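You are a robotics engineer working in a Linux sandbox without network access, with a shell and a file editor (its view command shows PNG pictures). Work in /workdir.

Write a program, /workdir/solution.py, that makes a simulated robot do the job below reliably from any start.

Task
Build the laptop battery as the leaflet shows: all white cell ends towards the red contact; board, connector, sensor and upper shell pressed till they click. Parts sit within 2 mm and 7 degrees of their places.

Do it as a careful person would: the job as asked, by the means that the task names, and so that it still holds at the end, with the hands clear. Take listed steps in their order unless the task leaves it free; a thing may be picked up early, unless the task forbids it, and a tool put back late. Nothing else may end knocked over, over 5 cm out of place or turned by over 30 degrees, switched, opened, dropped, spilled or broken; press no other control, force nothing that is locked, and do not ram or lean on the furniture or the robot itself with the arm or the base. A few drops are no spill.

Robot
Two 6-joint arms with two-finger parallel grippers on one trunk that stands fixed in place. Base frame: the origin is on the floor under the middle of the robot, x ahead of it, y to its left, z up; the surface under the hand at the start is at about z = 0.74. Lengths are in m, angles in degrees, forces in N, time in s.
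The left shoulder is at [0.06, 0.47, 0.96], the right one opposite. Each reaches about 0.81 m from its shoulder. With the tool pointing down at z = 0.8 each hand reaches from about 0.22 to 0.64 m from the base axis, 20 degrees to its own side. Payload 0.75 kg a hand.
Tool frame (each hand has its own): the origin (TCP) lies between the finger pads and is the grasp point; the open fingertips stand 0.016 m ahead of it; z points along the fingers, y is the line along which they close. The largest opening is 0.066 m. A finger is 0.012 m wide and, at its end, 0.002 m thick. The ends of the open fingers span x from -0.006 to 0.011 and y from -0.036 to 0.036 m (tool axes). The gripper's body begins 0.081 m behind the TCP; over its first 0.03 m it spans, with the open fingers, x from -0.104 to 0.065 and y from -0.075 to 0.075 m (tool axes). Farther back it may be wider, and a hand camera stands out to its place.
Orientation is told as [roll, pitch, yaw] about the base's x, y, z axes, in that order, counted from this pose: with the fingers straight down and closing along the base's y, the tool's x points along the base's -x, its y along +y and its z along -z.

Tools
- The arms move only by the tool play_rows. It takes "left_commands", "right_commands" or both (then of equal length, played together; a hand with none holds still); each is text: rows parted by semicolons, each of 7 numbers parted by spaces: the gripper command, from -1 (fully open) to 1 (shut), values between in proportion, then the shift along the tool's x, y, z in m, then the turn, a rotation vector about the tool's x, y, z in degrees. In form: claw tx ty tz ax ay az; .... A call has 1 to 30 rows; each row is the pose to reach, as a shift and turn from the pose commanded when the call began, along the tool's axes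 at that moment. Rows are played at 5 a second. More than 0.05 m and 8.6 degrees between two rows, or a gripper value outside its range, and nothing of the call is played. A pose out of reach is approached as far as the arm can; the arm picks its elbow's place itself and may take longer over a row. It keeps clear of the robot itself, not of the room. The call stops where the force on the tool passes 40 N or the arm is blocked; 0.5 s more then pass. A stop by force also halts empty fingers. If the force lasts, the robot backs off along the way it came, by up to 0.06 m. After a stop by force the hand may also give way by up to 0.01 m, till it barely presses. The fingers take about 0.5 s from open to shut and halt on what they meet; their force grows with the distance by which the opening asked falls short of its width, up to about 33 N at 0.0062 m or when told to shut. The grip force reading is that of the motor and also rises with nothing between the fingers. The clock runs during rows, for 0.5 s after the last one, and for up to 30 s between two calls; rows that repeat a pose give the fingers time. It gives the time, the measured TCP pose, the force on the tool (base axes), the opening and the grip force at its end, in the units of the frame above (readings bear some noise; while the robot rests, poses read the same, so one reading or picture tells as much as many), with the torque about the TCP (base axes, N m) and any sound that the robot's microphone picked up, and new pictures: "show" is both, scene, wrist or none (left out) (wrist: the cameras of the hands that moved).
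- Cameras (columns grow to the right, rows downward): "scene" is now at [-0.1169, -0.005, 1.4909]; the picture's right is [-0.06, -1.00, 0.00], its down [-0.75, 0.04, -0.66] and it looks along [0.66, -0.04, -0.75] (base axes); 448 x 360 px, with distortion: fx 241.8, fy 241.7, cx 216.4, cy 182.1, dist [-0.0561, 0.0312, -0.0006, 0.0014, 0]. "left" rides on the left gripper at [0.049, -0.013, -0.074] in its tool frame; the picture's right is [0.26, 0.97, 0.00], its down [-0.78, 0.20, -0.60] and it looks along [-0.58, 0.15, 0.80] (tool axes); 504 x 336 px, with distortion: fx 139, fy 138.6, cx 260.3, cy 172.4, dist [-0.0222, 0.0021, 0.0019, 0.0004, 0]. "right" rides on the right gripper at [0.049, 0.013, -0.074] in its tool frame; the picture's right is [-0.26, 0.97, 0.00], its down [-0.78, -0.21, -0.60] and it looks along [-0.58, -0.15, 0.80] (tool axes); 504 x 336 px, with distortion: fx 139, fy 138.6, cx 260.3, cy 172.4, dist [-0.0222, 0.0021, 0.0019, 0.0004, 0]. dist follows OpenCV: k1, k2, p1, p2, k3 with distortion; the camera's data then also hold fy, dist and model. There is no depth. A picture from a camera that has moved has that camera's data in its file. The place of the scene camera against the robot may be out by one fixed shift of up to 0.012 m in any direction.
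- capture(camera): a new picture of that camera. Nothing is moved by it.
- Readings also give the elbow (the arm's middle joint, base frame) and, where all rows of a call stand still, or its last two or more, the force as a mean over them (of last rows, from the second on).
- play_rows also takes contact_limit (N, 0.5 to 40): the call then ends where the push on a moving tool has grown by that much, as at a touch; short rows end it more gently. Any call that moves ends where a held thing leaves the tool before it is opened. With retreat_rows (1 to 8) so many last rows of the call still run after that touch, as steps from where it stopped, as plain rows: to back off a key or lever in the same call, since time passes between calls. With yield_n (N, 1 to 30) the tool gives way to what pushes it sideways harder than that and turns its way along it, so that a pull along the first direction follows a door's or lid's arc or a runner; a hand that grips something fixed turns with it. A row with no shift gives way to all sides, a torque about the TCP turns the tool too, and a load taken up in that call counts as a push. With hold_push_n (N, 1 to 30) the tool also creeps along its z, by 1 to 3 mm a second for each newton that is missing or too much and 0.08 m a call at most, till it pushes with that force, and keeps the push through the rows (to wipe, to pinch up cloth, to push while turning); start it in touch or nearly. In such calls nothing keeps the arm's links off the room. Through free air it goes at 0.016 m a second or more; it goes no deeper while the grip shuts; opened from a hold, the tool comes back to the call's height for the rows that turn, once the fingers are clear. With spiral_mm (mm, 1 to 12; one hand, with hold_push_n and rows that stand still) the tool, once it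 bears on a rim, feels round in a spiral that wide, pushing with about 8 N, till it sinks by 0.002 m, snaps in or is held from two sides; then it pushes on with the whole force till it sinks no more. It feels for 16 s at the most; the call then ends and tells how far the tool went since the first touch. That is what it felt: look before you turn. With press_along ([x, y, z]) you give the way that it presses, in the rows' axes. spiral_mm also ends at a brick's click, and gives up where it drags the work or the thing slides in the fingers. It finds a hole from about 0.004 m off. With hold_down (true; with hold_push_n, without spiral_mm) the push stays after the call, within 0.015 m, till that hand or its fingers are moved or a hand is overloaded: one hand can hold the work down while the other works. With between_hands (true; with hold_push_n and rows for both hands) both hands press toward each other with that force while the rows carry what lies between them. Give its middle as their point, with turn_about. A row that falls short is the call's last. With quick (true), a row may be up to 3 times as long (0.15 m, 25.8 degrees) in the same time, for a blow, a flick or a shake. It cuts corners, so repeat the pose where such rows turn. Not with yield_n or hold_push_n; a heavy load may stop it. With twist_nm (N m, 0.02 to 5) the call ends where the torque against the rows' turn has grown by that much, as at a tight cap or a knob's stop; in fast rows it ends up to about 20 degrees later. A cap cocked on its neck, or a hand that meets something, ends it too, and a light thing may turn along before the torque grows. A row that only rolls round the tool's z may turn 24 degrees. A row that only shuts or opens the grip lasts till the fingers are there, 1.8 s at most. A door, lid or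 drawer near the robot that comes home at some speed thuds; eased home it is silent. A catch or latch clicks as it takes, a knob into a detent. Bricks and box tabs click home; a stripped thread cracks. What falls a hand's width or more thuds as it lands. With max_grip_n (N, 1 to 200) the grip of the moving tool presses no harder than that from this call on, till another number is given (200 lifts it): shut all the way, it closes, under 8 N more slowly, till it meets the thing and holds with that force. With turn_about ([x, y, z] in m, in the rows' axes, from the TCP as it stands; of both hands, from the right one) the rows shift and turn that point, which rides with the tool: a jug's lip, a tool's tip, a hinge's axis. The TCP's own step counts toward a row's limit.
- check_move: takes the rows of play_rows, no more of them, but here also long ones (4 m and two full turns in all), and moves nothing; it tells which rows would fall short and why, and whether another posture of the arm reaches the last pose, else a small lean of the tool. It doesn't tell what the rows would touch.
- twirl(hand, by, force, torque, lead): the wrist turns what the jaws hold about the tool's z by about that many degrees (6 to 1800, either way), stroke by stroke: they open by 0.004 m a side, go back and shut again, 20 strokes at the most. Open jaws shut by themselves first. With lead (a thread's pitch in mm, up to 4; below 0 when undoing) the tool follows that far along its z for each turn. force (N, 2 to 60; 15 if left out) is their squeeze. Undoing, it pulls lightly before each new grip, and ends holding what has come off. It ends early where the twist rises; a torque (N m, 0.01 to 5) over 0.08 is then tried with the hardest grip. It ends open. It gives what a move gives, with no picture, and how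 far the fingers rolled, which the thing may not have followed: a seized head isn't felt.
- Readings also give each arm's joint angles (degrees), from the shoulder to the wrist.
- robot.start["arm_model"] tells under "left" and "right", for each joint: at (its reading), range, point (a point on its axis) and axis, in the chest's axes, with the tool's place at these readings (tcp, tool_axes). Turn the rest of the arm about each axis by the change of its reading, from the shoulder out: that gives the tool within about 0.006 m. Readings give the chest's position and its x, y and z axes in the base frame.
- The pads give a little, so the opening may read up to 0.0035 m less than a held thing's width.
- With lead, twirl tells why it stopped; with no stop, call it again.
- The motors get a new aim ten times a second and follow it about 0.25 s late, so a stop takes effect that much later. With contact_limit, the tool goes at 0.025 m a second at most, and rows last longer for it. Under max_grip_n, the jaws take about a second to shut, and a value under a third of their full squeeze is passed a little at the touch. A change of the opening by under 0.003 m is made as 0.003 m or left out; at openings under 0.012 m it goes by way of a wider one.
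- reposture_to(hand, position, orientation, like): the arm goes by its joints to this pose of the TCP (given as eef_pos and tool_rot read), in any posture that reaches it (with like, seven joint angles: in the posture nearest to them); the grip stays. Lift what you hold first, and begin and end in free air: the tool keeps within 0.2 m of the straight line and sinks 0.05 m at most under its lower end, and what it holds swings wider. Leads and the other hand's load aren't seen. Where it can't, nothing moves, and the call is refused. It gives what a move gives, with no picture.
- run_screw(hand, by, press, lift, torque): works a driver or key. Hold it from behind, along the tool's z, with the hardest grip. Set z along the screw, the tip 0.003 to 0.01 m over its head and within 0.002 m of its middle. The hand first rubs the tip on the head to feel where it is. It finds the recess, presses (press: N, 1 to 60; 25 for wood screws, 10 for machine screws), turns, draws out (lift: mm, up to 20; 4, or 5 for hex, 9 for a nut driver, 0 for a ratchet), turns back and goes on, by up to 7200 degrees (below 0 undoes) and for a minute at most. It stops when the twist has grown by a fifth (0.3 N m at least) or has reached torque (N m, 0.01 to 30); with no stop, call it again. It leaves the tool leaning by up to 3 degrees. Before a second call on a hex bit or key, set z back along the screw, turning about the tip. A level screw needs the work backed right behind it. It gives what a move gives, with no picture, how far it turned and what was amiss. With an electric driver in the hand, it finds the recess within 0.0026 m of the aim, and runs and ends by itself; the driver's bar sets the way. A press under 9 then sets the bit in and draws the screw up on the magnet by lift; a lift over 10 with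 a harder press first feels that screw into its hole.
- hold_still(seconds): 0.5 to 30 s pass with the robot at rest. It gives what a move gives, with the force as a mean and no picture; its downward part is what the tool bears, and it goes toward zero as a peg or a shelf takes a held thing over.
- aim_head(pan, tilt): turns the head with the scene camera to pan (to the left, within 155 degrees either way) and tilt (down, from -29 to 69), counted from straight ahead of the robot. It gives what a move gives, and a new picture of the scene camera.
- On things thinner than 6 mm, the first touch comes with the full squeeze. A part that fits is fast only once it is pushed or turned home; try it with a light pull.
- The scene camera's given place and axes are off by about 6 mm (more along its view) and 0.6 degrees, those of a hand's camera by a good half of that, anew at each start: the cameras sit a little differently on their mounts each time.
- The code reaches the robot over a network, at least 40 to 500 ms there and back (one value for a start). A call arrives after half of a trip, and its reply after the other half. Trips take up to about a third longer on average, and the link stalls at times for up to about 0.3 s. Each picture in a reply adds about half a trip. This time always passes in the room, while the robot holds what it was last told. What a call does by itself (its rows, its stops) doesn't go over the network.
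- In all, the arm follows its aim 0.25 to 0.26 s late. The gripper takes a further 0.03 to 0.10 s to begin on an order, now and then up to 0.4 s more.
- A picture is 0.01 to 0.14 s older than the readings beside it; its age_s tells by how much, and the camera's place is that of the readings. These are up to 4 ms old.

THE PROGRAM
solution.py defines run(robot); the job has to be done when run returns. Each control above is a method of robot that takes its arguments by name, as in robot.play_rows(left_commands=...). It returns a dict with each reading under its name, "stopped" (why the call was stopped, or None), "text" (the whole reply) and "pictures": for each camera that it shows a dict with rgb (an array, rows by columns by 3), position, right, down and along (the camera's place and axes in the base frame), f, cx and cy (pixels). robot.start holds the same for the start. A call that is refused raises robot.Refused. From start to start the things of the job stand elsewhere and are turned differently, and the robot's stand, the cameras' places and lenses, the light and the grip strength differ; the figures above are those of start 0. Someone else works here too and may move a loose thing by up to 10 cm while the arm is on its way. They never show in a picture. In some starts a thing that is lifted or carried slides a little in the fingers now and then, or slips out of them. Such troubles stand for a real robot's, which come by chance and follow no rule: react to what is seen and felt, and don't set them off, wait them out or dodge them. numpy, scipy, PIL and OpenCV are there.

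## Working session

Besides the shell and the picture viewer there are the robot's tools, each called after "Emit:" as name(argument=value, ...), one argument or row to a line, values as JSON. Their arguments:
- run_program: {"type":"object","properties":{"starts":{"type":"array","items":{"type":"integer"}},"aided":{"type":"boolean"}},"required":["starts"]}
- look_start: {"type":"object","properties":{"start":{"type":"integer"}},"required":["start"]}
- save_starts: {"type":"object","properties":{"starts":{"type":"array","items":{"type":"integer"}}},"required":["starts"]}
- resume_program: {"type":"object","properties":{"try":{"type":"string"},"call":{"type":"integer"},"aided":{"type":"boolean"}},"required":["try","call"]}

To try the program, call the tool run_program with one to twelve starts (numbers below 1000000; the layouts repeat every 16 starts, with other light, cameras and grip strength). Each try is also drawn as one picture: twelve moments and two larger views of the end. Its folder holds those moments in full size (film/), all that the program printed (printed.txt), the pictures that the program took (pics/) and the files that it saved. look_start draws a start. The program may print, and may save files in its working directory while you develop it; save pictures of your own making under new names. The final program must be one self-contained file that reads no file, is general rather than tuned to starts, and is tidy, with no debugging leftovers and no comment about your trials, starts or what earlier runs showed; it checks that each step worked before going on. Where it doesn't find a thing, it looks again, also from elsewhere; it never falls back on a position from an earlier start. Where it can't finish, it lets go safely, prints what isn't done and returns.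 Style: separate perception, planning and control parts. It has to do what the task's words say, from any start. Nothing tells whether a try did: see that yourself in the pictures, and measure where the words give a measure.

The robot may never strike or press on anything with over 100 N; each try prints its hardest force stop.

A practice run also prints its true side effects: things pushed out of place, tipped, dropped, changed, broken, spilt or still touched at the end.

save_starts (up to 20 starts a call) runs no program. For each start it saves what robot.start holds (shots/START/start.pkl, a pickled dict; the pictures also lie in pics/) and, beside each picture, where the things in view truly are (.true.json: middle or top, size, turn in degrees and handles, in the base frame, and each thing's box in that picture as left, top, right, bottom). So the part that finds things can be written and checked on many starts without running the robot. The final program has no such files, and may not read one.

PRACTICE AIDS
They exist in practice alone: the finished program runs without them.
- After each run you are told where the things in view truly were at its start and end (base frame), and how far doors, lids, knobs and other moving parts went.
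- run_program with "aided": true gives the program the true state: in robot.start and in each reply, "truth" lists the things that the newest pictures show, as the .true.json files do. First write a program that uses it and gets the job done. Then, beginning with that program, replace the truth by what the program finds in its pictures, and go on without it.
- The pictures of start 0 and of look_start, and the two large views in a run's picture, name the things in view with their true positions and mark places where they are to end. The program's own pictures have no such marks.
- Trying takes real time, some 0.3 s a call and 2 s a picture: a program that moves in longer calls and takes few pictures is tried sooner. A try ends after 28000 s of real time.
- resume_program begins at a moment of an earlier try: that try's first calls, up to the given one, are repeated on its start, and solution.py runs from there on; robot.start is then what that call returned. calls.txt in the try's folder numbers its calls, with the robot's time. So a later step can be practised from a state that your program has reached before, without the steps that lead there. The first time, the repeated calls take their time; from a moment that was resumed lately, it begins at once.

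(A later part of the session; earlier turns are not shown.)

```bash
cd /workdir && cat dev/build && wc -l src/*.py dev/trace.py solution.py && ls runs | tail -5 && ls dev
```

```text
#!/bin/bash
cd /workdir; cat src/a_*.py src/[b-z]_*.py dev/trace.py "$@" > solution.py; python3 -m py_compile solution.py
   172 src/a_geom.py
   156 src/b_models.py
   272 src/c_fit.py
   214 src/d_detect.py
   179 src/d_find.py
   140 src/e_kin.py
   395 src/f_plan.py
   120 src/g_arm.py
   223 src/h_handle.py
   170 src/i_fit.py
   111 src/j_job.py
    57 dev/trace.py
  2209 solution.py
  4418 total
012_start23
012_start24
012_start25
012_start26
012_start27
arm1.pkl
arm1.py
arm2.pkl
arm2.py
arm3.py
ba0.pkl
ba0.py
base.py
build
det1.py
e1.py
e2.py
e3.py
e4.py
e5.py
e6.py
ex.py
fing0.py
fing1.pkl
fing1.py
fits.py
kin0.py
lib.py
mont.py
nest1.py
parts1.py
plan1.py
py
save
shell1.pkl
shell2.pkl
shell3.py
shell4.pkl
shell4.py
shellfit.py
shellfit2.py
stiff.py
t.py
trace.py
xj.py
```

```bash
cd /workdir && cat src/a_geom.py src/b_models.py
```

```text
import collections
import functools
import itertools
import re

import cv2
import numpy as np
from scipy import sparse
from scipy.sparse.linalg import splu
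from scipy.spatial import ConvexHull
from scipy.spatial.transform import Rotation

# ======================================================================================
# Geometry. Lengths are in mm, angles in degrees, poses are 4 x 4 matrices.
# ======================================================================================

X, Y, Z = np.eye(3)
TABLE_Z = 740.0


def unit(v):
    return np.asarray(v, float) / np.linalg.norm(v)


def pose(R=np.eye(3), t=(0, 0, 0)):
    T = np.eye(4)
    T[:3, :3], T[:3, 3] = R, t
    return T


def shift(*t):
    return pose(t=t[0] if len(t) == 1 else t)


def turn(axis, angle=1.0):
    return pose(cv2.Rodrigues(np.radians(np.asarray(axis, float) * angle))[0])


def inv(T):
    return np.linalg.inv(T)


def apply(T, points):
    """Points moved by a pose, or by each of a stack of poses."""
    offset = T[:3, 3] if T.ndim == 2 else T[..., None, :3, 3]
    return np.asarray(points, float) @ np.swapaxes(T[..., :3, :3], -1, -2) + offset


def from_vector(v):
    """The pose for a shift and a rotation vector."""
    return shift(v[:3]) @ turn(v[3:])


def to_vector(T):
    return np.r_[T[:3, 3], Rotation.from_matrix(T[:3, :3]).as_rotvec(degrees=True)]


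def about(frame, v):
    """The motion v, told in the given frame, as a motion of the frame's parent."""
    return frame @ from_vector(v) @ inv(frame)


def distance(A, B):
    """How far two poses lie apart, in mm and degrees."""
    v = to_vector(inv(A) @ B)
    return np.linalg.norm(v[:3]), np.linalg.norm(v[3:])


def between(A, B, step=30.0, angle=6.0):
    """Poses along the straight way from A to B, without A."""
    v = to_vector(inv(A) @ B)
    count = int(max(np.linalg.norm(v[:3]) / step, np.linalg.norm(v[3:]) / angle)) + 1
    return [A @ from_vector(v * k / count) for k in range(1, count + 1)]


def swing(a, b):
    """The least turn that takes direction a to direction b."""
    axis = np.cross(a, b)
    return turn(axis / (np.linalg.norm(axis) + 1e-12), np.degrees(np.arctan2(np.linalg.norm(axis), a @ b)))


def heading(v):
    return np.degrees(np.arctan2(v[1], v[0]))


def wrap(angle):
    return (angle + 180.0) % 360.0 - 180.0


class Shape:
    """Coloured convex solids and the edges that they show in a picture."""

    CORNERS = np.array(list(itertools.product((0, 1), repeat=3)))
    BOX_EDGES = np.array([(a, a | b) for a in range(8) for b in (1, 2, 4) if not a & b])

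    def __init__(self):
        self.planes, self.colours, self.corners = [], [], []
        self.edges = np.zeros((0, 2, 3))

    def box(self, x, y, z, colour, edges=True):
        span = np.sort(np.array([x, y, z], float))
        corners = span[np.arange(3), self.CORNERS]
        self.planes.append(np.c_[np.r_[np.eye(3), -np.eye(3)], np.r_[-span[:, 1], span[:, 0]]])
        self.colours.append(colour)
        self.corners.append(corners)
        return self.lines(corners[self.BOX_EDGES]) if edges else self

    def hull(self, points, colour):
        self.planes.append(np.unique(ConvexHull(points).equations.round(4), axis=0))
        self.colours.append(colour)
        self.corners.append(np.array(points, float))
        return self

    def patch(self, x, y, z, colour):
        """A flat mark on a face; the span across the face is a single number."""
        spans = [np.array(s, float) if np.ndim(s) else s + np.array([-0.01, 0.01]) for s in (x, y, z)]
        edges = Shape().box(*spans, colour).edges
        flat = [np.ndim(s) for s in (x, y, z)].index(0)
        return self.box(*spans, colour, False).lines(edges[(edges[:, :, flat] == spans[flat][0]).all(1)])

    def lines(self, edges):
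        self.edges = np.concatenate([self.edges, np.asarray(edges, float)])
        return self

    def radius(self):
        return np.linalg.norm(np.concatenate(self.corners), axis=1).max()

    def outline(self, eye):
        """The edges for an eye at that place."""
        return self.edges

    def clearance(self, points):
        """At least how far points lie outside the solids."""
        return np.min([(points @ planes[:, :3].T + planes[:, 3]).max(-1) for planes in self.planes], 0)

    def cast(self, eye, rays, shrink=0.0):
        """Where each ray first enters a solid (in ray lengths), its colour and its normal."""
        first = np.full(len(rays), np.inf)
        colour, normal = np.zeros((2, len(rays), 3))
        for planes, tone in zip(self.planes, self.colours):
            slope = rays @ planes[:, :3].T
            slope[slope == 0] = 1e-9
            t = -(planes[:, :3] @ eye + planes[:, 3] + shrink) / slope
            entry = np.where(slope < 0, t, -np.inf)
            near = entry.max(1)
            hit = (near < np.where(slope > 0, t, np.inf).min(1)) & (near > 0) & (near < first)
            first[hit], colour[hit] = near[hit], tone
            normal[hit] = planes[entry[hit].argmax(1), :3]
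        return first, colour, normal


class Rod(Shape):
    """A round bar along y, in lengths of different colours."""

    SIDES = 24

    def __init__(self, radius, ends, colours):
        super().__init__()
        angles = np.arange(self.SIDES) * 2 * np.pi / self.SIDES
        ring = 1.005 * radius * np.c_[np.cos(angles), np.zeros(self.SIDES), np.sin(angles)]
        self.rings = [ring + y * Y for y in ends]
        for first, second, colour in zip(self.rings, self.rings[1:], colours):
            self.hull(np.r_[first, second], colour)
        for ring in self.rings:
            self.lines(np.stack([ring, np.roll(ring, 1, 0)], 1))

    def outline(self, eye):
        across = self.rings[0][:, ::2] - eye[::2]
        bearing = (across[:, 0] * eye[2] - across[:, 1] * eye[0]) / np.linalg.norm(across, axis=1)
        return np.r_[self.edges, [(first[k], second[k]) for k in (bearing.argmin(), bearing.argmax())
                                  for first, second in zip(self.rings, self.rings[1:])]]
# ======================================================================================
# What the things look like. Every part has its origin in its middle and, when it is in
# place, the axes of the base frame. Tones are told against a table of TABLE_TONE.
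# ======================================================================================

TABLE_TONE = np.array([130.0, 130.0, 130.0])
GREY, DARK, BLACK, METAL = (122, 121, 121), (58, 58, 58), (45, 44, 43), (200, 196, 190)
RED, WHITE, LABEL, PINK = (190, 72, 68), (222, 217, 206), (230, 230, 225), (185, 125, 140)
YELLOW, BLUE, ORANGE, GREEN = (205, 177, 55), (75, 115, 192), (225, 132, 65), (68, 156, 91)


def finger_shape(side):
    """One finger of a shut gripper in the tool frame; its inner face is toed in."""
    def inner(x, z):
        return x, side * (0.1 + 0.102 * (16 - z)), z

    def outer(x, z):
        return x, side * (1.5 + 0.44 * (16 - max(z, -38))), z

    face = [(7.8, 16), (-2.1, 16), (-24.6, -45), (18.1, -38)]
    loop = [(19 + 6.8 * np.cos(a), -51.5 + 6.8 * np.sin(a)) for a in np.radians([-90, -60, -30, 0, 25, 50])]
    shape = Shape().box((-19, 17.3), (side * 6.8, side * 24.5), (-85, -57), BLACK, False)
    for corners in (face + [(-25.6, -57), (18.1, -57)], loop + [face[3], (0, -57)]):
        shape.hull([f(*corner) for corner in corners for f in (inner, outer)], BLACK)
    return shape.lines([(inner(*face[0]), inner(*face[1])), (inner(*face[1]), inner(*face[2])),
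                        (inner(*face[0]), inner(*face[3])), (outer(*face[0]), outer(*face[3])),
                        (inner(*face[0]), outer(*face[0])), (inner(1, -0.8), inner(-17.6, -53.7)),
                        (inner(1, -0.8), inner(9, -42))])


OPEN = 66.0
DOWN = np.diag([-1.0, 1, -1, 1])
TIP = shift(3, 0, 16)
FINGERS = {side: finger_shape(side) for side in (-1, 1)}


def fingers(tool, gap):
    return [(shape, tool @ shift(0, side * gap / 2, 0)) for side, shape in FINGERS.items()]


def grey(tone):
    return tone, tone, tone


def shell_shape():
    """The lower shell; its origin is on the table under its middle."""
    shape = Shape().box((-28, 15.75), (-112, 112), (0, 2.05), grey(108), False)
    shape.box((15.75, 28), (-112, 112), (0, 2.05), grey(52), False)
    shape.box((28, 34), (-112, 112), (-1, 0), grey(75), False)
    for k in (-1, 1):
        shape.box((k * 26.65, k * 28), (-112, 112), (0, 9), grey(105), False)
        shape.box((-28, 28), (k * 110.65, k * 112), (0, 9), grey(105), False)
        shape.box((k * 25, k * 26.65), (-110.65, 110.65), (0, 11.1), grey(112), False)
        shape.box((-26.65, 26.65), (k * 109.1, k * 110.65), (0, 11.1), grey(112), False)
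        shape.box((-25, 15.75), (k * 107.55, k * 109.1), (2.05, 8.25), DARK if k > 0 else RED)
    for x, y, z in (28, 112, (0, 9)), (26.65, 110.65, (9, 11.1)), (25, 109.1, (2.05, 11.1)):
        shape.lines(Shape().box((-x, x), (-y, y), z, GREY).edges)
    shape.box((15.75, 18), (-109.1, 109.1), (2.05, 11), GREY)
    for y in (-102.2, -99.45), (-82.75, -79.95), (-75.15, -72.4), (-37.7, -34), (-2.1, 0.6), (101.45, 104.2):
        shape.box((18, 25), y, (2.05, 9.7), grey(110))
    for y in (-70, 0, 70):
        shape.box((-6.1, -3.1), (y - 32.65, y + 32.65), (2.05, 10.5), grey(135))
        for k, x in itertools.product((-1, 1), ((-25, -23.2), (13.95, 15.75))):
            shape.box(x, (y + k * 32.65, y + k * 31.1), (2.05, 4), grey(70))
    return shape


def nest_shape():
    shape = Shape().box((34.15, 39.55), (-113, 113), (0, 4.25), METAL)
    for k in (-1, 1):
        for x in (-34.15, 34.15), (34.15, 39.55):
            shape.box(x, (k * 113, k * 128), (0, 4.25), METAL)
        for x in (-34.15, -28.87), (28.87, 34.15):
            shape.box(x, (k * 96.3, k * 113), (0, 4.25), METAL)
    return shape


SHELL, NEST = shell_shape(), nest_shape()
SHELL_SOLID = Shape().box((-28, 28), (-112, 112), (0, 11.1), GREY).box((-34, 39.5), (-128, 128), (0, 4.25), GREY)
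FLOOR, RIM = 2.05, 11.1


UPRIGHT, FACE_UP, FACE_DOWN = np.eye(4), turn(Y, 90), turn(Y, -90)


def turned(rest, step=180):
    return [turn(Z, angle) @ rest for angle in range(0, 360, step)]


class Kind:
    """A kind of part.
    places: where it goes in the lower shell (x, y, turn).
    mark: what shows of it from afar: a colour, and the middle, height, width and length of a patch.
    rests, falls: how it lies along that patch when laid out, and how else after a fall.
    alike: turns that change nothing. twins: turns that change only its looks.
    mouth, tilt: how high over its seat it meets its neighbours, and how steeply it is led in."""

    def __init__(self, name, shape, half, places, mark, rests, falls=(), alike=(UPRIGHT,), twins=(),
                 mouth=7.65, tilt=10.0, clicks=True, base=FLOOR):
        self.name, self.shape, self.half = name, shape, np.array(half, float)
        self.places = [shift(x, y, base + half[2]) @ turn(Z, angle) for x, y, angle in places]
        self.mark, self.rests, self.falls = mark, rests, list(falls)
        self.alike, self.twins = np.array(alike), np.array([UPRIGHT, *twins])
        self.mouth, self.tilt, self.clicks = mouth, tilt, clicks
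        self.cloud = self.half * np.array(list(itertools.product((-1, 1), np.linspace(-1, 1, 3 + int(half[1] / 8)), (-1, 1))))
        self.solid = Shape().hull(np.concatenate(shape.corners), GREY)


def contact(name, colour, places):
    shape = Shape().box((-2, 2), (-20, 20), (-9, 9), colour)
    for k in (-1, 1):
        shape.patch(2 * k, (-16.8, 16.8), (-6.8, 5.3), 0.4 * np.array(colour) + 85)
    return Kind(name, shape, (2, 20, 9), [(-4.6, y, 90) for y in places], (colour, (0, 0, 0), 22, 6, 40),
                [UPRIGHT], turned(FACE_UP), turned(UPRIGHT), mouth=RIM - FLOOR, clicks=False)


def board_shape():
    shape = Shape().box((-2, 2), (-50, 50), (-4.5, 9), YELLOW).box((-3, 3), (-50, 50), (-9, -4.5), grey(68))
    for y in (-32, 0, 32):
        shape.patch(-2, (y - 7, y + 7), (-2.7, 5.8), grey(78))
    return shape


def connector_shape():
    shape = Shape().box((-3, 3), (-17, 17), (-12, 12), BLUE)
    for y in 4.1 * np.arange(-3, 4):
        shape.box((-2, 2), (y - 0.8, y + 0.8), (12, 12.02), (200, 180, 130), False)
    return shape


def sensor_shape():
    return Shape().box((-3, 3), (-8, 8), (-9, 9), ORANGE).patch(-3, (-4.9, 4.9), (-2.4, 5.6), (190, 185, 180))


def lid_shape():
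    shape = Shape().box((-28, 28), (-112, 112), (-7.5, 7.5), grey(114))
    return shape.patch((-20.05, 14.15), (-25.4, 95.15), 7.5, LABEL).patch((17.8, 25.3), (-72.4, -37.7), 7.5, BLACK)


MINUS = contact("minus contact", grey(50), [105])
BRIDGE = contact("bridge contact", WHITE, [35, -35])
PLUS = contact("plus contact", RED, [-105])
BOARD = Kind("control board", board_shape(), (2, 50, 9), [(21.5, 51.0, 0)], (YELLOW, (0, 0, 2), 7, 14, 100),
             turned(FACE_UP), turned(FACE_DOWN), twins=[turn(X, 180)], tilt=3.5)
CONNECTOR = Kind("connector", connector_shape(), (3, 17, 12), [(21.5, -55.05, 0)], (BLUE, (0, 0, 0), 7, 24, 34),
                 turned(FACE_UP), twins=[turn(X, 180)])
SENSOR = Kind("heat sensor", sensor_shape(), (3, 8, 9), [(21.5, -91.1, 0)], (ORANGE, (0, 0, 0), 7, 18, 18),
              turned(FACE_UP, 90), turned(FACE_DOWN, 90)[:2], twins=[turn(X, a) for a in (90, 180, 270)], tilt=12.0)
CELL = Kind("battery cell", Rod(9, (-32.5, -23.7, 32.5), (WHITE, GREEN)), (9, 32.5, 9),
            [(x, y, 0) for x in (6.35, -15.55) for y in (70, 0, -70)], (GREEN, (0, 4.4, 0), 11, 18, 56),
            turned(UPRIGHT), alike=[turn(Y, angle) for angle in range(0, 360, 10)], twins=[turn(Z, 180)],
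            mouth=18.0, tilt=8.0, clicks=False)
LID = Kind("upper battery shell", lid_shape(), (28, 112, 7.5), [(0, 0, 0)], (LABEL, (-3, 35, 7.5), 15, 34, 120),
           turned(UPRIGHT), twins=[turn(Z, 180)], mouth=17.0, tilt=0.7, base=9.0)
CONTACTS = MINUS, BRIDGE, PLUS
KINDS = *CONTACTS, BOARD, CONNECTOR, SENSOR, CELL, LID
```

```bash
cd /workdir && cat src/c_fit.py
```

```text
# ======================================================================================
# Perception: pictures, and the fitting of shapes to their edges
# ======================================================================================

class View:
    """One picture with its lens and the believed pose of its camera."""

    BLUR = 0.6

    def __init__(self, picture, gain=1.0):
        self.lens = np.array([[picture["f"], 0, picture["cx"]],
                              [0, picture["fy"], picture["cy"]], [0, 0, 1]])
        self.dist = np.array(picture["dist"], float)
        axes = np.array([picture["right"], picture["down"], picture["along"]], float).T
        self.told = pose(Rotation.from_matrix(axes).as_matrix(),
                         1000 * np.array(picture["position"]))
        self.pose = self.told.copy()
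        self.rgb = np.asarray(picture["rgb"], np.float32) * np.float32(gain)
        self.height, self.width = self.rgb.shape[:2]
        self.arm = self.q = self.tool = self.gap = None

    def pixels(self, points):
        """Pixels of points that are given in the camera's frame."""
        depth = np.maximum(points[..., 2], 1.0)
        x, y = points[..., 0] / depth, points[..., 1] / depth
        k1, k2, p1, p2, k3 = self.dist
        r2 = np.minimum(x * x + y * y, 9.0)
        gain = 1 + r2 * (k1 + r2 * (k2 + r2 * k3))
        u = x * gain + 2 * p1 * x * y + p2 * (r2 + 2 * x * x)
        v = y * gain + p1 * (r2 + 2 * y * y) + 2 * p2 * x * y
        return np.stack([u, v], -1) * self.lens.diagonal()[:2] + self.lens[:2, 2]

    def project(self, points):
        return self.pixels(apply(inv(self.pose), points))

    def rays(self, pixels):
        """Directions, in the base frame, in which pixels look."""
        flat = cv2.undistortPointsIter(np.array(pixels, float).reshape(-1, 1, 2), self.lens,
                                       self.dist, None, None, (3, 20, 1e-6)).reshape(-1, 2)
        return np.c_[flat, np.ones(len(flat))] @ self.pose[:3, :3].T

    def on_level(self, pixels, z):
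        rays, eye = self.rays(pixels), self.pose[:3, 3]
        return eye + rays * ((z - eye[2]) / rays[:, 2:])

    def inside(self, pixels, margin=3):
        return ((pixels > margin) & (pixels < np.array([self.width, self.height]) - 1 - margin)).all(-1)

    @property
    def hand(self):
        """The fingers that stand in the picture."""
        return [] if self.tool is None else fingers(self.tool, self.gap)

    @functools.lru_cache(maxsize=8)
    def slopes(self, smooth):
        """The picture's gradient (rows, columns, direction, colour), a pixel weight that
        evens out strong and faint edges, and the local brightness."""
        soft = cv2.GaussianBlur(self.rgb, (0, 0), smooth)
        slope = np.stack(np.gradient(soft, axis=(1, 0)), 2)
        step = np.sqrt((slope ** 2).sum((2, 3))) * np.float32(2.5 * self.width_of_edge(smooth))
        step = cv2.GaussianBlur(cv2.dilate(step, np.ones((5, 5))), (0, 0), 1.5)
        return slope, 1 / (step + 25), cv2.GaussianBlur(self.rgb.mean(2), (0, 0), 3)

    def width_of_edge(self, smooth):
        return np.sqrt(self.BLUR ** 2 + smooth ** 2 + 1 / 3)


def cast(bodies, eye, rays, shrink=0.0):
    """Depth and shaded colour of what rays meet among (shape, pose) pairs."""
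    first = np.full(len(rays), np.inf)
    colour = np.tile(TABLE_TONE, (len(rays), 1))
    for shape, T in bodies:
        centre = T[:3, 3] - eye
        near = np.flatnonzero(centre @ centre - (rays @ centre) ** 2 / (rays ** 2).sum(1) < shape.radius ** 2)
        if len(near):
            t, tone, normal = shape.cast(-centre @ T[:3, :3], rays[near] @ T[:3, :3], shrink)
            hit = t < first[near]
            first[near[hit]] = t[hit]
            colour[near[hit]] = tone[hit] * (0.6 + 0.4 * np.maximum(normal[hit] @ T[2, :3], 0))[:, None]
    return first, colour


class Outline:
    """Points along the visible edges of some bodies, grouped into short pieces, each with
    the contrast that the bodies' colours let one expect."""

    STEP, PIECE = 1.0, 9

    def __init__(self, view, bodies, others=(), reach=260.0):
        self.view = view
        self.eyes = [apply(inv(T), view.pose[:3, 3]) for _, T in bodies]
        edges = self.edges(bodies)
        probe = view.pixels(edges[:, :1] + np.linspace(0, 1, 9)[:, None] * np.diff(edges, axis=1))
        pace = np.linalg.norm(np.diff(probe, axis=1), axis=2).clip(1e-3, 150)
        run = np.c_[np.zeros(len(pace)), pace.cumsum(1)]
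        count = np.ceil(run[:, -1] / self.STEP).astype(int)
        self.edge = np.repeat(np.arange(len(edges)), count)
        self.along = np.concatenate([np.interp((np.arange(n) + 0.5) / n * r[-1], r, np.linspace(0, 1, 9))
                                     for n, r in zip(count, run)])
        self.part = 1.0 / count[self.edge]
        self.length = run[self.edge, -1] * self.part
        self.piece = self.edge * 1000 + np.concatenate([np.arange(n) * max(1, round(n / self.PIECE)) // n
                                                        for n in count])
        points = self.points(edges)
        self.keep((points[:, 2] > 12) & view.inside(view.pixels(points), 4)
                  & (np.linalg.norm(points, axis=1) < reach))
        eye, scene = view.pose[:3, 3], list(bodies) + list(others)
        rays = apply(view.pose, self.points(edges)) - eye
        self.keep(cast(scene, eye, rays, 0.03)[0] > 1)
        if not len(self.edge):
            self.expected = np.zeros((0, 3))
            return
        pixels, normals = self.locate(edges)
        first, count = np.unique(self.piece, return_index=True, return_counts=True)[1:]
        middle = first + count // 2
        ahead, behind = (cast(scene, eye, view.rays(pixels[middle] + side * normals[middle]))[1]
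                         for side in (0.15, -0.15))
        self.expected = 2 * (ahead - behind) / (ahead + behind).mean(1, keepdims=True)

    def keep(self, chosen):
        self.edge, self.along = self.edge[chosen], self.along[chosen]
        self.part, self.length = self.part[chosen], self.length[chosen]
        self.piece = np.unique(self.piece[chosen], return_inverse=True)[1]

    def edges(self, bodies):
        camera = inv(self.view.pose)
        return np.concatenate([apply(camera @ T, shape.outline(eye))
                               for (shape, T), eye in zip(bodies, self.eyes)])

    def points(self, edges, ahead=0.0):
        t = (self.along + ahead * self.part)[:, None]
        return edges[self.edge, 0] * (1 - t) + edges[self.edge, 1] * t

    def locate(self, edges):
        pixels = self.view.pixels(self.points(edges))
        run = self.view.pixels(self.points(edges, 0.1)) - pixels
        normals = run[:, ::-1] * [1, -1]
        return pixels, normals / (np.linalg.norm(normals, axis=1, keepdims=True) + 1e-12)

    def scores(self, points, normals, chosen, smooth):
        """From -1 to 1, for each of a stack of placings of the chosen points: how well the
        picture shows the expected contrasts there. Hue counts for more than shade."""
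        view = self.view
        slope, weight, _ = view.slopes(smooth)
        wanted = 3 * self.expected - 2 * self.expected.mean(1, keepdims=True)
        wanted = (wanted / (np.linalg.norm(wanted, axis=1, keepdims=True) + 1))[self.piece[chosen]].astype(np.float32)
        at = view.pixels(points).astype(np.float32)
        total = 0.0
        for k in (0, 1):
            seen = cv2.remap(slope[:, :, k] * weight[..., None], at, None, cv2.INTER_LINEAR)
            total += seen.reshape(len(at), -1) @ (wanted * normals[:, k:k + 1]).ravel()
        return total * 2.5 * view.width_of_edge(smooth) / (np.linalg.norm(wanted, axis=1).sum() + 1e-6)

    def agreement(self, bodies, smooth=0.6):
        if len(self.edge) < 10:
            return 0.0
        edges = self.edges(bodies)
        return float(self.scores(self.points(edges)[None], self.locate(edges)[1], slice(None), smooth)[0])

    def linearise(self, place, x, spread):
        """Some of the points, their normals, and how they move for each parameter's spread."""
        size = np.linalg.norm(self.expected, axis=1)[self.piece]
        chosen = np.flatnonzero(size >= min(0.3, np.median(size)))
        chosen = chosen[::1 + len(chosen) // 400]
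        edges = self.edges(place(x))
        points, normals = self.points(edges)[chosen], self.locate(edges)[1][chosen]
        moves = np.stack([self.points(self.edges(place(x + 0.01 * e)))[chosen] - points for e in np.diag(spread)])
        across = ((self.view.pixels(points + moves) - self.view.pixels(points)) * normals).sum(2)
        return chosen, points, normals, 100 * moves, 100 * across

    def equations(self, place, x, smooth):
        """Normal equations for a step of the parameters x of place(x). The picture's gradient
        is explained by blurred edges whose contrasts are solved for along with the step."""
        view, size = self.view, len(x)
        slope, weight, level = view.slopes(smooth)
        pixels, normals = self.locate(self.edges(place(x)))
        moves = np.stack([((view.pixels(self.points(self.edges(place(x + 0.01 * e)))) - pixels) * normals).sum(1)
                          for e in np.eye(size)], 1) * 100
        width = view.width_of_edge(smooth)
        radius = int(np.ceil(2.4 * width))
        grid = np.array([g for g in itertools.product(range(-radius, radius + 1), repeat=2)
                         if np.hypot(*g) <= radius + 0.5])
        near = np.rint(pixels).astype(int)[:, None] + grid
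        offset = near - pixels[:, None]
        bell = np.exp(-(offset ** 2).sum(2) / (2 * width ** 2)) / (2 * np.pi * width ** 2)
        bell *= self.length[:, None] * view.inside(near, 0)
        flank = bell * (offset * normals[:, None]).sum(2) / width ** 2
        cells, row = np.unique(near[..., 1].clip(0, view.height - 1) * view.width
                               + near[..., 0].clip(0, view.width - 1), return_inverse=True)
        row = (2 * row.reshape(bell.shape)[..., None] + [0, 1]).ravel()
        starts = np.arange(len(pixels) + 1) * 2 * len(grid)

        def spread(values):
            return sparse.csc_matrix(((values[..., None] * normals[:, None]).ravel(), row, starts),
                                     (2 * len(cells), len(pixels)))

        member = sparse.csr_matrix((np.ones(len(pixels)), self.piece, np.arange(len(pixels) + 1)))
        drawn, moved = (spread(bell) @ member).tocsr(), spread(flank)
        seen = slope.reshape(-1, 2, 3)[cells].reshape(-1, 3)
        even = np.repeat(weight.ravel()[cells], 2) * 3.3
        centre = near[:, len(grid) // 2]
        bright = member.T @ level[centre[:, 1].clip(0, view.height - 1),
                                  centre[:, 0].clip(0, view.width - 1)] / np.bincount(self.piece)
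        likely = self.expected * bright[:, None]
        firm = 1 / (0.6 * np.linalg.norm(likely, axis=1) + 0.15 * bright + 3) ** 2
        trust = even
        for _ in range(2):
            weighted = sparse.diags(trust) @ drawn
            solver = splu((weighted.T @ weighted + sparse.diags(firm)).tocsc())
            contrast = solver.solve(weighted.T @ (seen * trust[:, None]) + firm[:, None] * likely)
            left = seen - drawn @ contrast
            used, misfit = trust, (left ** 2).sum(1) * even ** 2
            trust = even / np.sqrt(1 + np.repeat(misfit[::2] + misfit[1::2], 2) * width ** 2 / 0.2)
        H, g = np.zeros((size, size)), np.zeros(size)
        for k in range(3):
            J = (moved @ (contrast[self.piece, k:k + 1] * moves)) * used[:, None]
            cross = weighted.T @ J
            H += J.T @ J - cross.T @ solver.solve(cross)
            g += J.T @ (left[:, k] * used)
        return H, g


class Fit:
    """Fits parameters, which are expected within `spread` of zero, to pictures. A sight is a
    view, a function from the parameters to (shape, pose) pairs, and bodies that may hide them."""

    def __init__(self, sights, spread, x=None, reach=260.0):
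        self.sights, self.spread, self.reach = sights, np.asarray(spread, float), reach
        self.x = np.zeros(len(spread)) if x is None else np.array(x, float)
        self.information = np.zeros((len(spread), len(spread)))
        self.agreement = self.length = 0.0

    def outlines(self):
        found = [(Outline(view, place(self.x), others, self.reach), place) for view, place, others in self.sights]
        return [(outline, place) for outline, place in found if len(outline.edge) >= 10]

    def search(self, scales=(3.0, 1.6, 0.8), swarm=1500):
        """Move to the best agreement that a swarm finds as it is narrowed scale by scale."""
        parts = [(outline, *outline.linearise(place, self.x, self.spread)) for outline, place in self.outlines()]
        if not parts:
            return self
        chance, size = np.random.default_rng(len(parts[0][2])), len(self.x)
        across = np.concatenate([part[-1] for part in parts], 1)
        steps = np.r_[np.zeros((1, size)), chance.normal(size=(swarm, size))]
        for scale in np.repeat(scales, 3):
            score = np.mean([outline.scores(points + np.tensordot(steps, moves, 1), normals, chosen, scale)
                             for outline, chosen, points, normals, moves, _ in parts], 0)
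            best = steps[np.argsort(0.002 * ((steps + self.x / self.spread) ** 2).sum(1) - score)[:20]]
            tight = 4 * np.eye(size) + across @ across.T * size / (across.shape[1] * scale ** 2)
            noise = chance.normal(size=(300, size)) @ np.linalg.inv(np.linalg.cholesky(tight))
            steps = np.r_[best, np.repeat(best, 15, 0) + noise]
        self.x = self.x + best[0] * self.spread
        return self

    def refine(self, smoothing=(1.0, 0.6)):
        prior = np.diag(self.spread ** -2.0)
        for smooth in smoothing:
            outlines = self.outlines()
            for _ in range(5 if outlines else 0):
                H, g = map(sum, zip(*(outline.equations(place, self.x, smooth) for outline, place in outlines)))
                step = np.linalg.solve(H + prior, g - prior @ self.x)
                self.x, self.information = self.x + 1.2 * step, H
                if step @ H @ step < 1.0:
                    break
        self.length = sum(len(outline.edge) for outline, _ in outlines)
        self.agreement = sum(len(outline.edge) * outline.agreement(place(self.x))
                             for outline, place in outlines) / max(self.length, 1)
        return self

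    @property
    def covariance(self):
        return np.linalg.inv(self.information + np.diag(self.spread ** -2.0))
```

```bash
cd /workdir && cat src/d_detect.py src/d_find.py
```

```text
# ======================================================================================
# Perception: finding things anywhere on the table
# ======================================================================================

def level(xs, ys, z):
    return np.stack(np.broadcast_arrays(xs[:, None], ys, z), -1)


def sample(view, image, points):
    """What an image that goes with the view holds at a grid of points; zero outside it."""
    points = apply(inv(view.pose), points)
    pixels = np.where(points[..., 2:] > 0.3 * np.abs(points).max(-1, keepdims=True), view.pixels(points), -9)
    return cv2.remap(image, pixels.astype(np.float32), None, cv2.INTER_LINEAR)


def tones(rgb):
    """Two colour ratios and, with less weight, the brightness."""
    logs = np.log(np.asarray(rgb, np.float32) + 12)
    return np.stack([logs[..., 0] - logs[..., 1], logs[..., 2] - logs[..., 1], 0.8 * logs.mean(-1)], -1)


def nearness(seen, colour):
    """From 0 to 1: how near tones are to a colour, told against the colour of the table."""
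    own = tones(colour)
    width = 0.4 * np.linalg.norm(own - tones(TABLE_TONE))
    return np.exp(-((seen - own) ** 2).sum(-1) / (2 * width ** 2)).astype(np.float32)


def table_gain(view, shell):
    """The factors that give the table round the shell its usual colour."""
    colours = sample(view, view.rgb, apply(shell, level(np.arange(-170, 170, 5.0), np.arange(-420, 280, 5.0), 0.0)))
    colours = colours[colours.mean(-1) > 70]
    return TABLE_TONE / np.median(colours, 0) if len(colours) > 300 else np.ones(3)


def likeness(view, body, others=(), slack=0.0):
    """How much a body, shifted by up to `slack` mm, brings the expected tones nearer to the
    picture: as a sum over pixels and as a share. None where too little of it shows."""
    shape, T = body
    corners = apply(inv(view.pose) @ T, np.concatenate(shape.corners))
    pixels = view.pixels(corners)
    if corners[:, 2].min() < 20 or view.inside(pixels).mean() < 0.5:
        return None
    step = np.ptp(pixels, axis=0).max() // 90 + 1
    pad = int(round(slack * view.lens[0, 0] / corners[:, 2].mean() / step))
    low = np.floor(pixels.min(0) - 4 * step)
    size = np.ceil((pixels.max(0) - low) / step + 4).astype(int)
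    grid = low + step * (np.stack(np.meshgrid(*map(np.arange, 2 * size)), -1) / 2 - 0.25)
    rays, eye, fine = view.rays(grid), view.pose[:3, 3], grid.shape[:2]
    (depth, colour), (behind, backdrop) = cast([body], eye, rays), cast(others, eye, rays)
    shown = (depth < behind) & view.inside(grid, 0).ravel()
    if shown.sum() < max(24, 0.3 * np.isfinite(depth).sum()):
        return None
    window = cv2.warpAffine(cv2.GaussianBlur(view.rgb, (0, 0), 0.4 * step) if step > 1 else view.rgb,
                            np.c_[step * np.eye(2), low - step * pad], tuple(size + 2 * pad),
                            flags=cv2.WARP_INVERSE_MAP | cv2.INTER_LINEAR, borderMode=cv2.BORDER_REPLICATE)

    def coarse(values):
        values = cv2.GaussianBlur(np.float32(values).reshape(*fine, -1), (0, 0), 1.5)
        return cv2.resize(values, tuple(size), interpolation=cv2.INTER_AREA)

    near = cv2.dilate(coarse(shown), np.ones((7, 7))) > 0.2
    bare = near & (coarse(np.isfinite(depth) | np.isfinite(behind)) < 0.05)
    if bare.any():
        backdrop[np.isinf(behind)] = np.median(window[pad:pad + size[1], pad:pad + size[0]][bare], 0)
    with_it, without = (tones(coarse(c))[near] for c in (np.where(shown[:, None], colour, backdrop), backdrop))
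    seen = np.lib.stride_tricks.sliding_window_view(tones(window), near.shape + (3,))[:, :, 0]
    seen = seen[:, :, near].reshape(-1, *with_it.shape)
    misfit, plain = (((seen - expected) ** 2).sum((1, 2)) for expected in (with_it, without))
    best = (plain - misfit).argmax()
    return (plain[best] - misfit[best]) * step ** 2, 1 - misfit[best] / plain[best]


def find_shell(view):
    """The pose of the lower shell by its looks from above, and how well they match."""
    step, eye = 3.0, view.pose[:3, 3]
    xs, ys = np.arange(180, 820, step), np.arange(-620, 620, step)
    plan = sample(view, view.rgb, level(xs, ys, TABLE_Z + 5))
    patch = level(np.arange(-49, 50, 1.0), np.arange(-139, 140, 1.0), TABLE_Z + 5)
    best = -1.0, None
    for yaw in (0, -6, 6, 180):
        rays = (patch + 450 * X - eye).reshape(-1, 3)
        T = shift(450, 0, TABLE_Z) @ turn(Z, yaw)
        looks = cast([(SHELL, T), (NEST, T)], eye, rays)[1].reshape(patch.shape).astype(np.float32)
        looks = cv2.resize(cv2.GaussianBlur(looks, (0, 0), 3), None, fx=1 / step, fy=1 / step, interpolation=cv2.INTER_AREA)
        _, score, _, (column, row) = cv2.minMaxLoc(cv2.matchTemplate(plan, looks, cv2.TM_CCOEFF_NORMED))
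        if score > best[0]:
            best = score, shift(xs[row] + 48, ys[column] + 138, TABLE_Z) @ turn(Z, yaw)
    return best


class Survey:
    """Wide pictures of the table from many places, taken together."""

    STEP = 2.5
    XS, YS = np.arange(200, 800, STEP), np.arange(-600, 600, STEP)

    def __init__(self, views, known):
        self.views, self.known = views, known
        self.open = [self.open_pixels(view, view.hand + known) for view in views]
        self.tones = [tones(view.rgb) for view in views]
        self.on_rest = cv2.blur(np.float32(self.plan(PINK, level(self.XS, self.YS, TABLE_Z + 6)) > 0.25), (17, 17))

    @staticmethod
    def open_pixels(view, bodies):
        """1 where a picture shows none of the bodies."""
        grid = np.stack(np.meshgrid(np.arange(1, view.width, 3), np.arange(1, view.height, 3)), -1)
        free = np.isinf(cast(bodies, view.pose[:3, 3], view.rays(grid))[0]).reshape(grid.shape[:2])
        return cv2.resize(cv2.erode(np.float32(free), np.ones((3, 3))), (view.width, view.height))

    def sharpness(self, view, points):
        """Pixels for each square mm of table at these points."""
        rays = points - view.pose[:3, 3]
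        return view.lens[0, 0] ** 2 * np.abs(rays[..., 2]) / np.linalg.norm(rays, axis=-1) ** 3

    def plan(self, colour, points):
        """How much the pictures together show a colour at a grid of points."""
        total, weight = 0.0, 0.01
        for view, seen, free in zip(self.views, self.tones, self.open):
            trust = np.minimum(self.sharpness(view, points), 0.15) * sample(view, free, points)
            total, weight = total + trust * sample(view, nearness(seen, colour), points), weight + trust
        return np.float32(total / weight)

    def marks(self, kind, count):
        """The likeliest places of a kind's mark, as poses."""
        colour, _, height, width, length = kind.mark
        points, half = level(self.XS, self.YS, TABLE_Z + height), np.array([width, length]) / 2
        plan, yaws, scores = self.plan(colour, points), np.arange(0, 180, 6), []
        span = np.arange(-int(half[1] / self.STEP) - 8, int(half[1] / self.STEP) + 9) * self.STEP
        for yaw in yaws:
            local = apply(turn(Z, -yaw), level(span, span, 0.0))[..., :2]

            def mean(centre, size):
                box = np.clip(0.5 - (np.abs(local - centre) - size).max(-1) / self.STEP, 0, 1)
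                return cv2.filter2D(plan, -1, np.float32(box / box.sum()))

            flanks = [mean(side * (half + 7) * axis, np.where(axis, 3, half)) for axis in np.eye(2) for side in (-1, 1)]
            scores.append(mean(0, half) - 0.5 * np.max(flanks, 0) - 0.6 * np.mean(flanks, 0))
        best, yaw = np.max(scores, 0), yaws[np.argmax(scores, 0)]
        if kind in CONTACTS:
            best *= 1 + 3 * self.on_rest
        for _ in range(count):
            cell = np.unravel_index(best.argmax(), best.shape)
            mark = shift(points[cell]) @ turn(Z, yaw[cell])
            yield mark, float(self.on_rest[cell]) * (kind in CONTACTS)
            best[(np.abs(apply(inv(mark), points)[..., :2]) < half * (1, 1.5) + (6, 0)).all(-1)] = -1

    def judge(self, kind, mark, rests):
        """The share of the pictures' tones that a part at a mark explains at best, and its pose."""
        spot = mark[None, None, :3, 3]
        worth = [float((self.sharpness(view, spot) * sample(view, free, spot))[0, 0])
                 for view, free in zip(self.views, self.open)]
        views = [self.views[k] for k in np.argsort(worth)[::-1][:3] if worth[k] > 0]
        best = -1.0, mark
        for rest in rests:
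            T = mark @ rest @ shift(np.negative(kind.mark[1]))
            T[2, 3] = TABLE_Z + (6 if rest is UPRIGHT else 2) + np.abs(T[2, :3]) @ kind.half
            shares = [likeness(view, (kind.shape, T), view.hand + self.known, 6) for view in views]
            shares = [share[1] for share in shares if share]
            if shares and np.median(shares) > best[0]:
                best = np.median(shares), T
        return best

    def find(self, kind, count, rests):
        """Scores and poses of things that may be parts of a kind."""
        found = [(self.judge(kind, mark, rests), bonus) for mark, bonus in self.marks(kind, count)]
        return [(share + 0.4 * bonus, T) for (share, T), bonus in found]

    def clutter(self, parts):
        """What else is on the table. Space is free over bare table and where pictures look through
        it at bare table. That makes thin things too low, and wide ones that hide nothing too high."""
        plain = [(np.abs(seen - tones(TABLE_TONE)) < (0.09, 0.09, 0.2)).all(-1) * free
                 for seen, free in zip(self.tones, self.open)]
        bare = [np.maximum(image, (nearness(seen, PINK) > 0.3) * free)
                for image, seen, free in zip(plain, self.tones, self.open)]

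        def share(images, height):
            points = level(Clutter.XS, Clutter.YS, TABLE_Z + height)
            shown, seen = (sum(map(sample, self.views, each, itertools.repeat(points))) for each in (images, self.open))
            return shown / (seen + 0.1)

        known = np.any([shape.clearance(apply(inv(T), level(Clutter.XS, Clutter.YS, T[2, 3]))) < 18
                        for shape, T in parts], 0)
        low = share(bare, 3) > 0.35
        standing, heights = ~low & ~known & (np.cumsum(low, 0) > 2), np.zeros(low.shape, np.float32)
        flat = cv2.erode(np.uint8(standing & (np.cumsum(low[::-1], 0)[::-1] > 12)), np.ones((15, 15)))
        flat = cv2.dilate(flat, np.ones((25, 25))) > 0
        for height in range(15, 120, 15):
            standing &= cv2.erode(share(bare, height), np.ones((3, 3))) < 0.35
            heights[standing] = 1.5 * height + 10
            standing &= ~flat
        return Clutter(heights, known | (share(plain, 3) > 0.45))


class Clutter:
    """Maps of how high other things may stand on the table, and of how much of it is bare."""

    STEP = 6.0
    XS, YS = np.arange(200, 800, STEP), np.arange(-600, 600, STEP)

    def __init__(self, heights, bare):
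        self.heights = cv2.dilate(heights, np.ones((5, 5)))
        for _ in range(8):
            self.heights = np.maximum(self.heights, cv2.dilate(self.heights, np.ones((3, 3))) - 3 * self.STEP)
        self.room = cv2.distanceTransform(np.uint8(bare), cv2.DIST_L2, 3) * self.STEP

    def at(self, image, points):
        cells = np.rint((points[..., :2] - (self.XS[0], self.YS[0])) / self.STEP).astype(int)
        return image[cells[..., 0].clip(0, len(self.XS) - 1), cells[..., 1].clip(0, len(self.YS) - 1)]

    def depth(self, points):
        """How deep each set of points reaches into what may stand there."""
        heights = self.at(self.heights, points)
        return np.where(heights > 0, TABLE_Z + heights - points[..., 2], 0).max(-1).clip(0)
# ======================================================================================
# Perception: what is known of the things on the table
# ======================================================================================

class Part:
    """One part: loose, held by an arm, or seated in the lower shell."""

    def __init__(self, kind, T):
        self.kind, self.lying = kind, T
        self.holder = self.in_hand = self.width = None
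        self.place, self.clicked, self.failed = None, False, []
        self.twins, self.evidence = kind.twins, np.zeros(len(kind.twins))

    @property
    def pose(self):
        return self.holder.tool @ self.in_hand if self.holder else self.lying

    def reframe(self, spin):
        """Give the part other axes, as one of its symmetries allows."""
        self.lying = self.lying @ spin
        if self.holder:
            self.in_hand = self.in_hand @ spin

    def grasped(self, arm, width):
        """The shutting fingers bring the part in line with themselves."""
        T = inv(arm.tool) @ self.lying
        axes = T[:3, :3]
        if self.kind is CELL:
            across = unit(Y - axes[:, 1] * axes[1, 1])
        else:
            across = axes[:, np.abs(axes[1]).argmax()]
        T = about(shift(T[:3, 3]), to_vector(swing(across * np.sign(across[1]), Y))) @ T
        T[1, 3] = 0
        self.holder, self.in_hand, self.width = arm, T, width

    def released(self):
        self.lying, self.holder = self.pose, None


def calibrate_camera(arm, views):
    """Find how the camera truly sits on the hand, from the fingers in its pictures."""
    def sight(view):
        return view, lambda x: fingers(view.pose @ inv(arm.mount @ from_vector(x)), view.gap), ()

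    fit = Fit([sight(view) for view in views], [3, 3, 9, 0.35, 0.35, 0.35]).search().search((1.6, 0.8), 300).refine()
    trace_fit("mount " + arm.side, fit)  #dev
    arm.mount = arm.mount @ from_vector(fit.x)


class Bench:
    """The lower shell in its nest, which all positions are told against, the parts and the rest."""

    def __init__(self):
        self.shell, self.play, self.clutter = None, np.zeros(3), None
        self.parts, self.decoys, self.last_seen = [], [], None

    def seat(self, place):
        return self.shell @ place

    def nest(self, play):
        return self.shell @ from_vector([play[0], play[1], 0, 0, 0, play[2]])

    def solids(self, but=None):
        return [(SHELL_SOLID, self.shell)] + [(part.kind.solid, part.lying) for part in self.parts
                                              if part is not but and not part.holder]

    def around(self, view, but=None):
        """The bodies that may hide something in a hand's picture, or lie behind it."""
        return view.hand + [(part.kind.shape, part.pose) for part in self.parts if part is not but]

    def take_stock(self, views, fallen):
        """Find the parts that are missing in the list; things that were mistaken for one count less."""
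        survey = Survey(views, [(SHELL_SOLID, self.shell)] + [(part.kind.shape, part.pose) for part in self.parts])
        for kind in KINDS:
            known = [part.pose for part in self.parts if part.kind is kind]
            missing = len(kind.places) - len(known)
            if missing:
                found = [(score - 0.25 * sum(k is kind and distance(T, D)[0] < 15 for k, D in self.decoys), T)
                         for score, T in survey.find(kind, missing + 5, kind.rests + kind.falls * fallen)
                         if all(distance(T, K)[0] > 12 for K in known)]
                found.sort(key=lambda one: -one[0])
                note("found", kind.name, [(round(s, 2), *T[:2, 3].round()) for s, T in found])  #dev
                self.parts += [Part(kind, T) for score, T in found[:missing] if score > 0.1]
        self.clutter = self.clutter or survey.clutter(self.solids())

    def register(self, view, wide=False):
        """Correct an arm's calibration by the shell and its nest in one of its pictures."""
        arm = view.arm
        tool, doubt = arm.place(view).tool, arm.calibration.doubt()

        def place(x):
            back = about(tool, -doubt @ x[:6])
            return [(SHELL, back @ self.shell), (NEST, back @ self.nest(self.play + x[6:]))]

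        fit = Fit([(view, place, self.around(view))], [1] * 6 + [0.3, 0.3, 0.1], reach=330.0 if wide else 240.0)
        if wide:
            fit.search((6.0, 3.0, 1.6), 4000)
        fit.search((1.6, 0.8), 300).refine()
        trace_fit("shell " + arm.side, fit)  #dev
        if fit.agreement < 0.2 or fit.length < 300:
            return False
        found = np.linalg.solve(doubt, to_vector(inv(from_vector(-doubt @ fit.x[:6]))))
        floor = np.linalg.inv(doubt) * 0.05
        covariance = np.linalg.inv(np.eye(6) + np.linalg.inv(4 * fit.covariance[:6, :6] + floor @ floor.T))
        arm.calibration.learn(found, covariance)
        self.play = (self.play + fit.x[6:]).clip(-1.5, 1.5)
        arm.place(view)
        return True

    def follow(self, part, views, spread, bodies, tag, least=0.25):
        """Fit bodies(x, twin), of which the first is the part, and weigh which way round it is.
        Gives the part's pose, or None if the last picture does not bear it out."""
        def fitted(twin, x=None):
            sights = [(view, lambda x: bodies(x, twin), self.around(view, part) + [(SHELL, self.shell)])
                      for view in views]
            fit = Fit(sights, spread, x)
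            (fit.search(swarm=600) if x is None else fit).refine()
            body, *beside = bodies(fit.x, twin)
            return fit, body[1], likeness(views[-1], body, beside + sights[-1][2], 0.7) or (0.0, 0.0)

        fits = [fitted(UPRIGHT)]
        fits += [fitted(twin, fits[0][0].x) for twin in part.twins[1:]]
        evidence = part.evidence + [evidence for _, _, (evidence, _) in fits]
        order = np.argsort(-evidence, kind="stable")
        fit, T, (_, share) = fits[order[0]]
        trace_fit("%s %s" % (tag, part.kind.name), fit, "share %.2f" % share, evidence - evidence.max())  #dev
        if share < least:
            return None
        order = order[evidence[order] > evidence.max() - 12]
        part.twins, part.evidence = inv(part.twins[order[0]]) @ part.twins[order], evidence[order]
        return T

    def locate(self, part, views, spread):
        """Fit a part that lies free to pictures of it."""
        start = part.lying

        def bodies(x, twin):
            return [(part.kind.shape, about(shift(start[:3, 3]), x) @ start @ twin)]

        T = self.follow(part, views, spread, bodies, "lying")
        part.lying = start if T is None else T
        return T is not None

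    def locate_held(self, part, view, spread):
        """Fit the way in which a part sits in the fingers; the spread is told at their tips."""
        start = part.in_hand

        def bodies(x, twin):
            return [(part.kind.shape, view.tool @ about(TIP, x) @ start @ twin)]

        part.in_hand = inv(view.tool) @ self.follow(part, [view], spread, bodies, "held", -np.inf)

    def locate_offered(self, part, views, spread):
        """Where the taking arm, by its own calibration, sees a part that the other hand holds."""
        start = part.lying

        def bodies(x, twin):
            T = about(shift(start[:3, 3]), x[:6]) @ start
            return [(part.kind.shape, T @ twin)] + fingers(T @ inv(about(TIP, x[6:]) @ part.in_hand), part.holder.gap + 1)

        T = self.follow(part, views, np.r_[spread, 0.7, 0.3, 0.7, 2, 2, 1], bodies, "offered")
        if T is not None:
            part.lying = T
            part.in_hand = part.in_hand @ min(part.kind.twins, key=lambda twin: distance(start @ twin, T)[1])
        return T is not None

    def lose(self, part):
        """Strike a part from the list: it is not where it was thought to be."""
        self.last_seen = part.pose[:3, 3]
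        self.decoys += [] if part.holder else [(part.kind, part.lying)]
        self.parts.remove(part)
        part.holder = None

    def offset(self, part, place):
        """How far the ends of a part are from where they belong: aside, along and up."""
        seat = self.seat(place)
        ends = np.outer((-1, 1), part.kind.half[1] * Y)
        offsets = [apply(inv(seat) @ part.pose @ spin, ends) - ends for spin in part.kind.alike[:2]]
        return min(offsets, key=np.linalg.norm)
```

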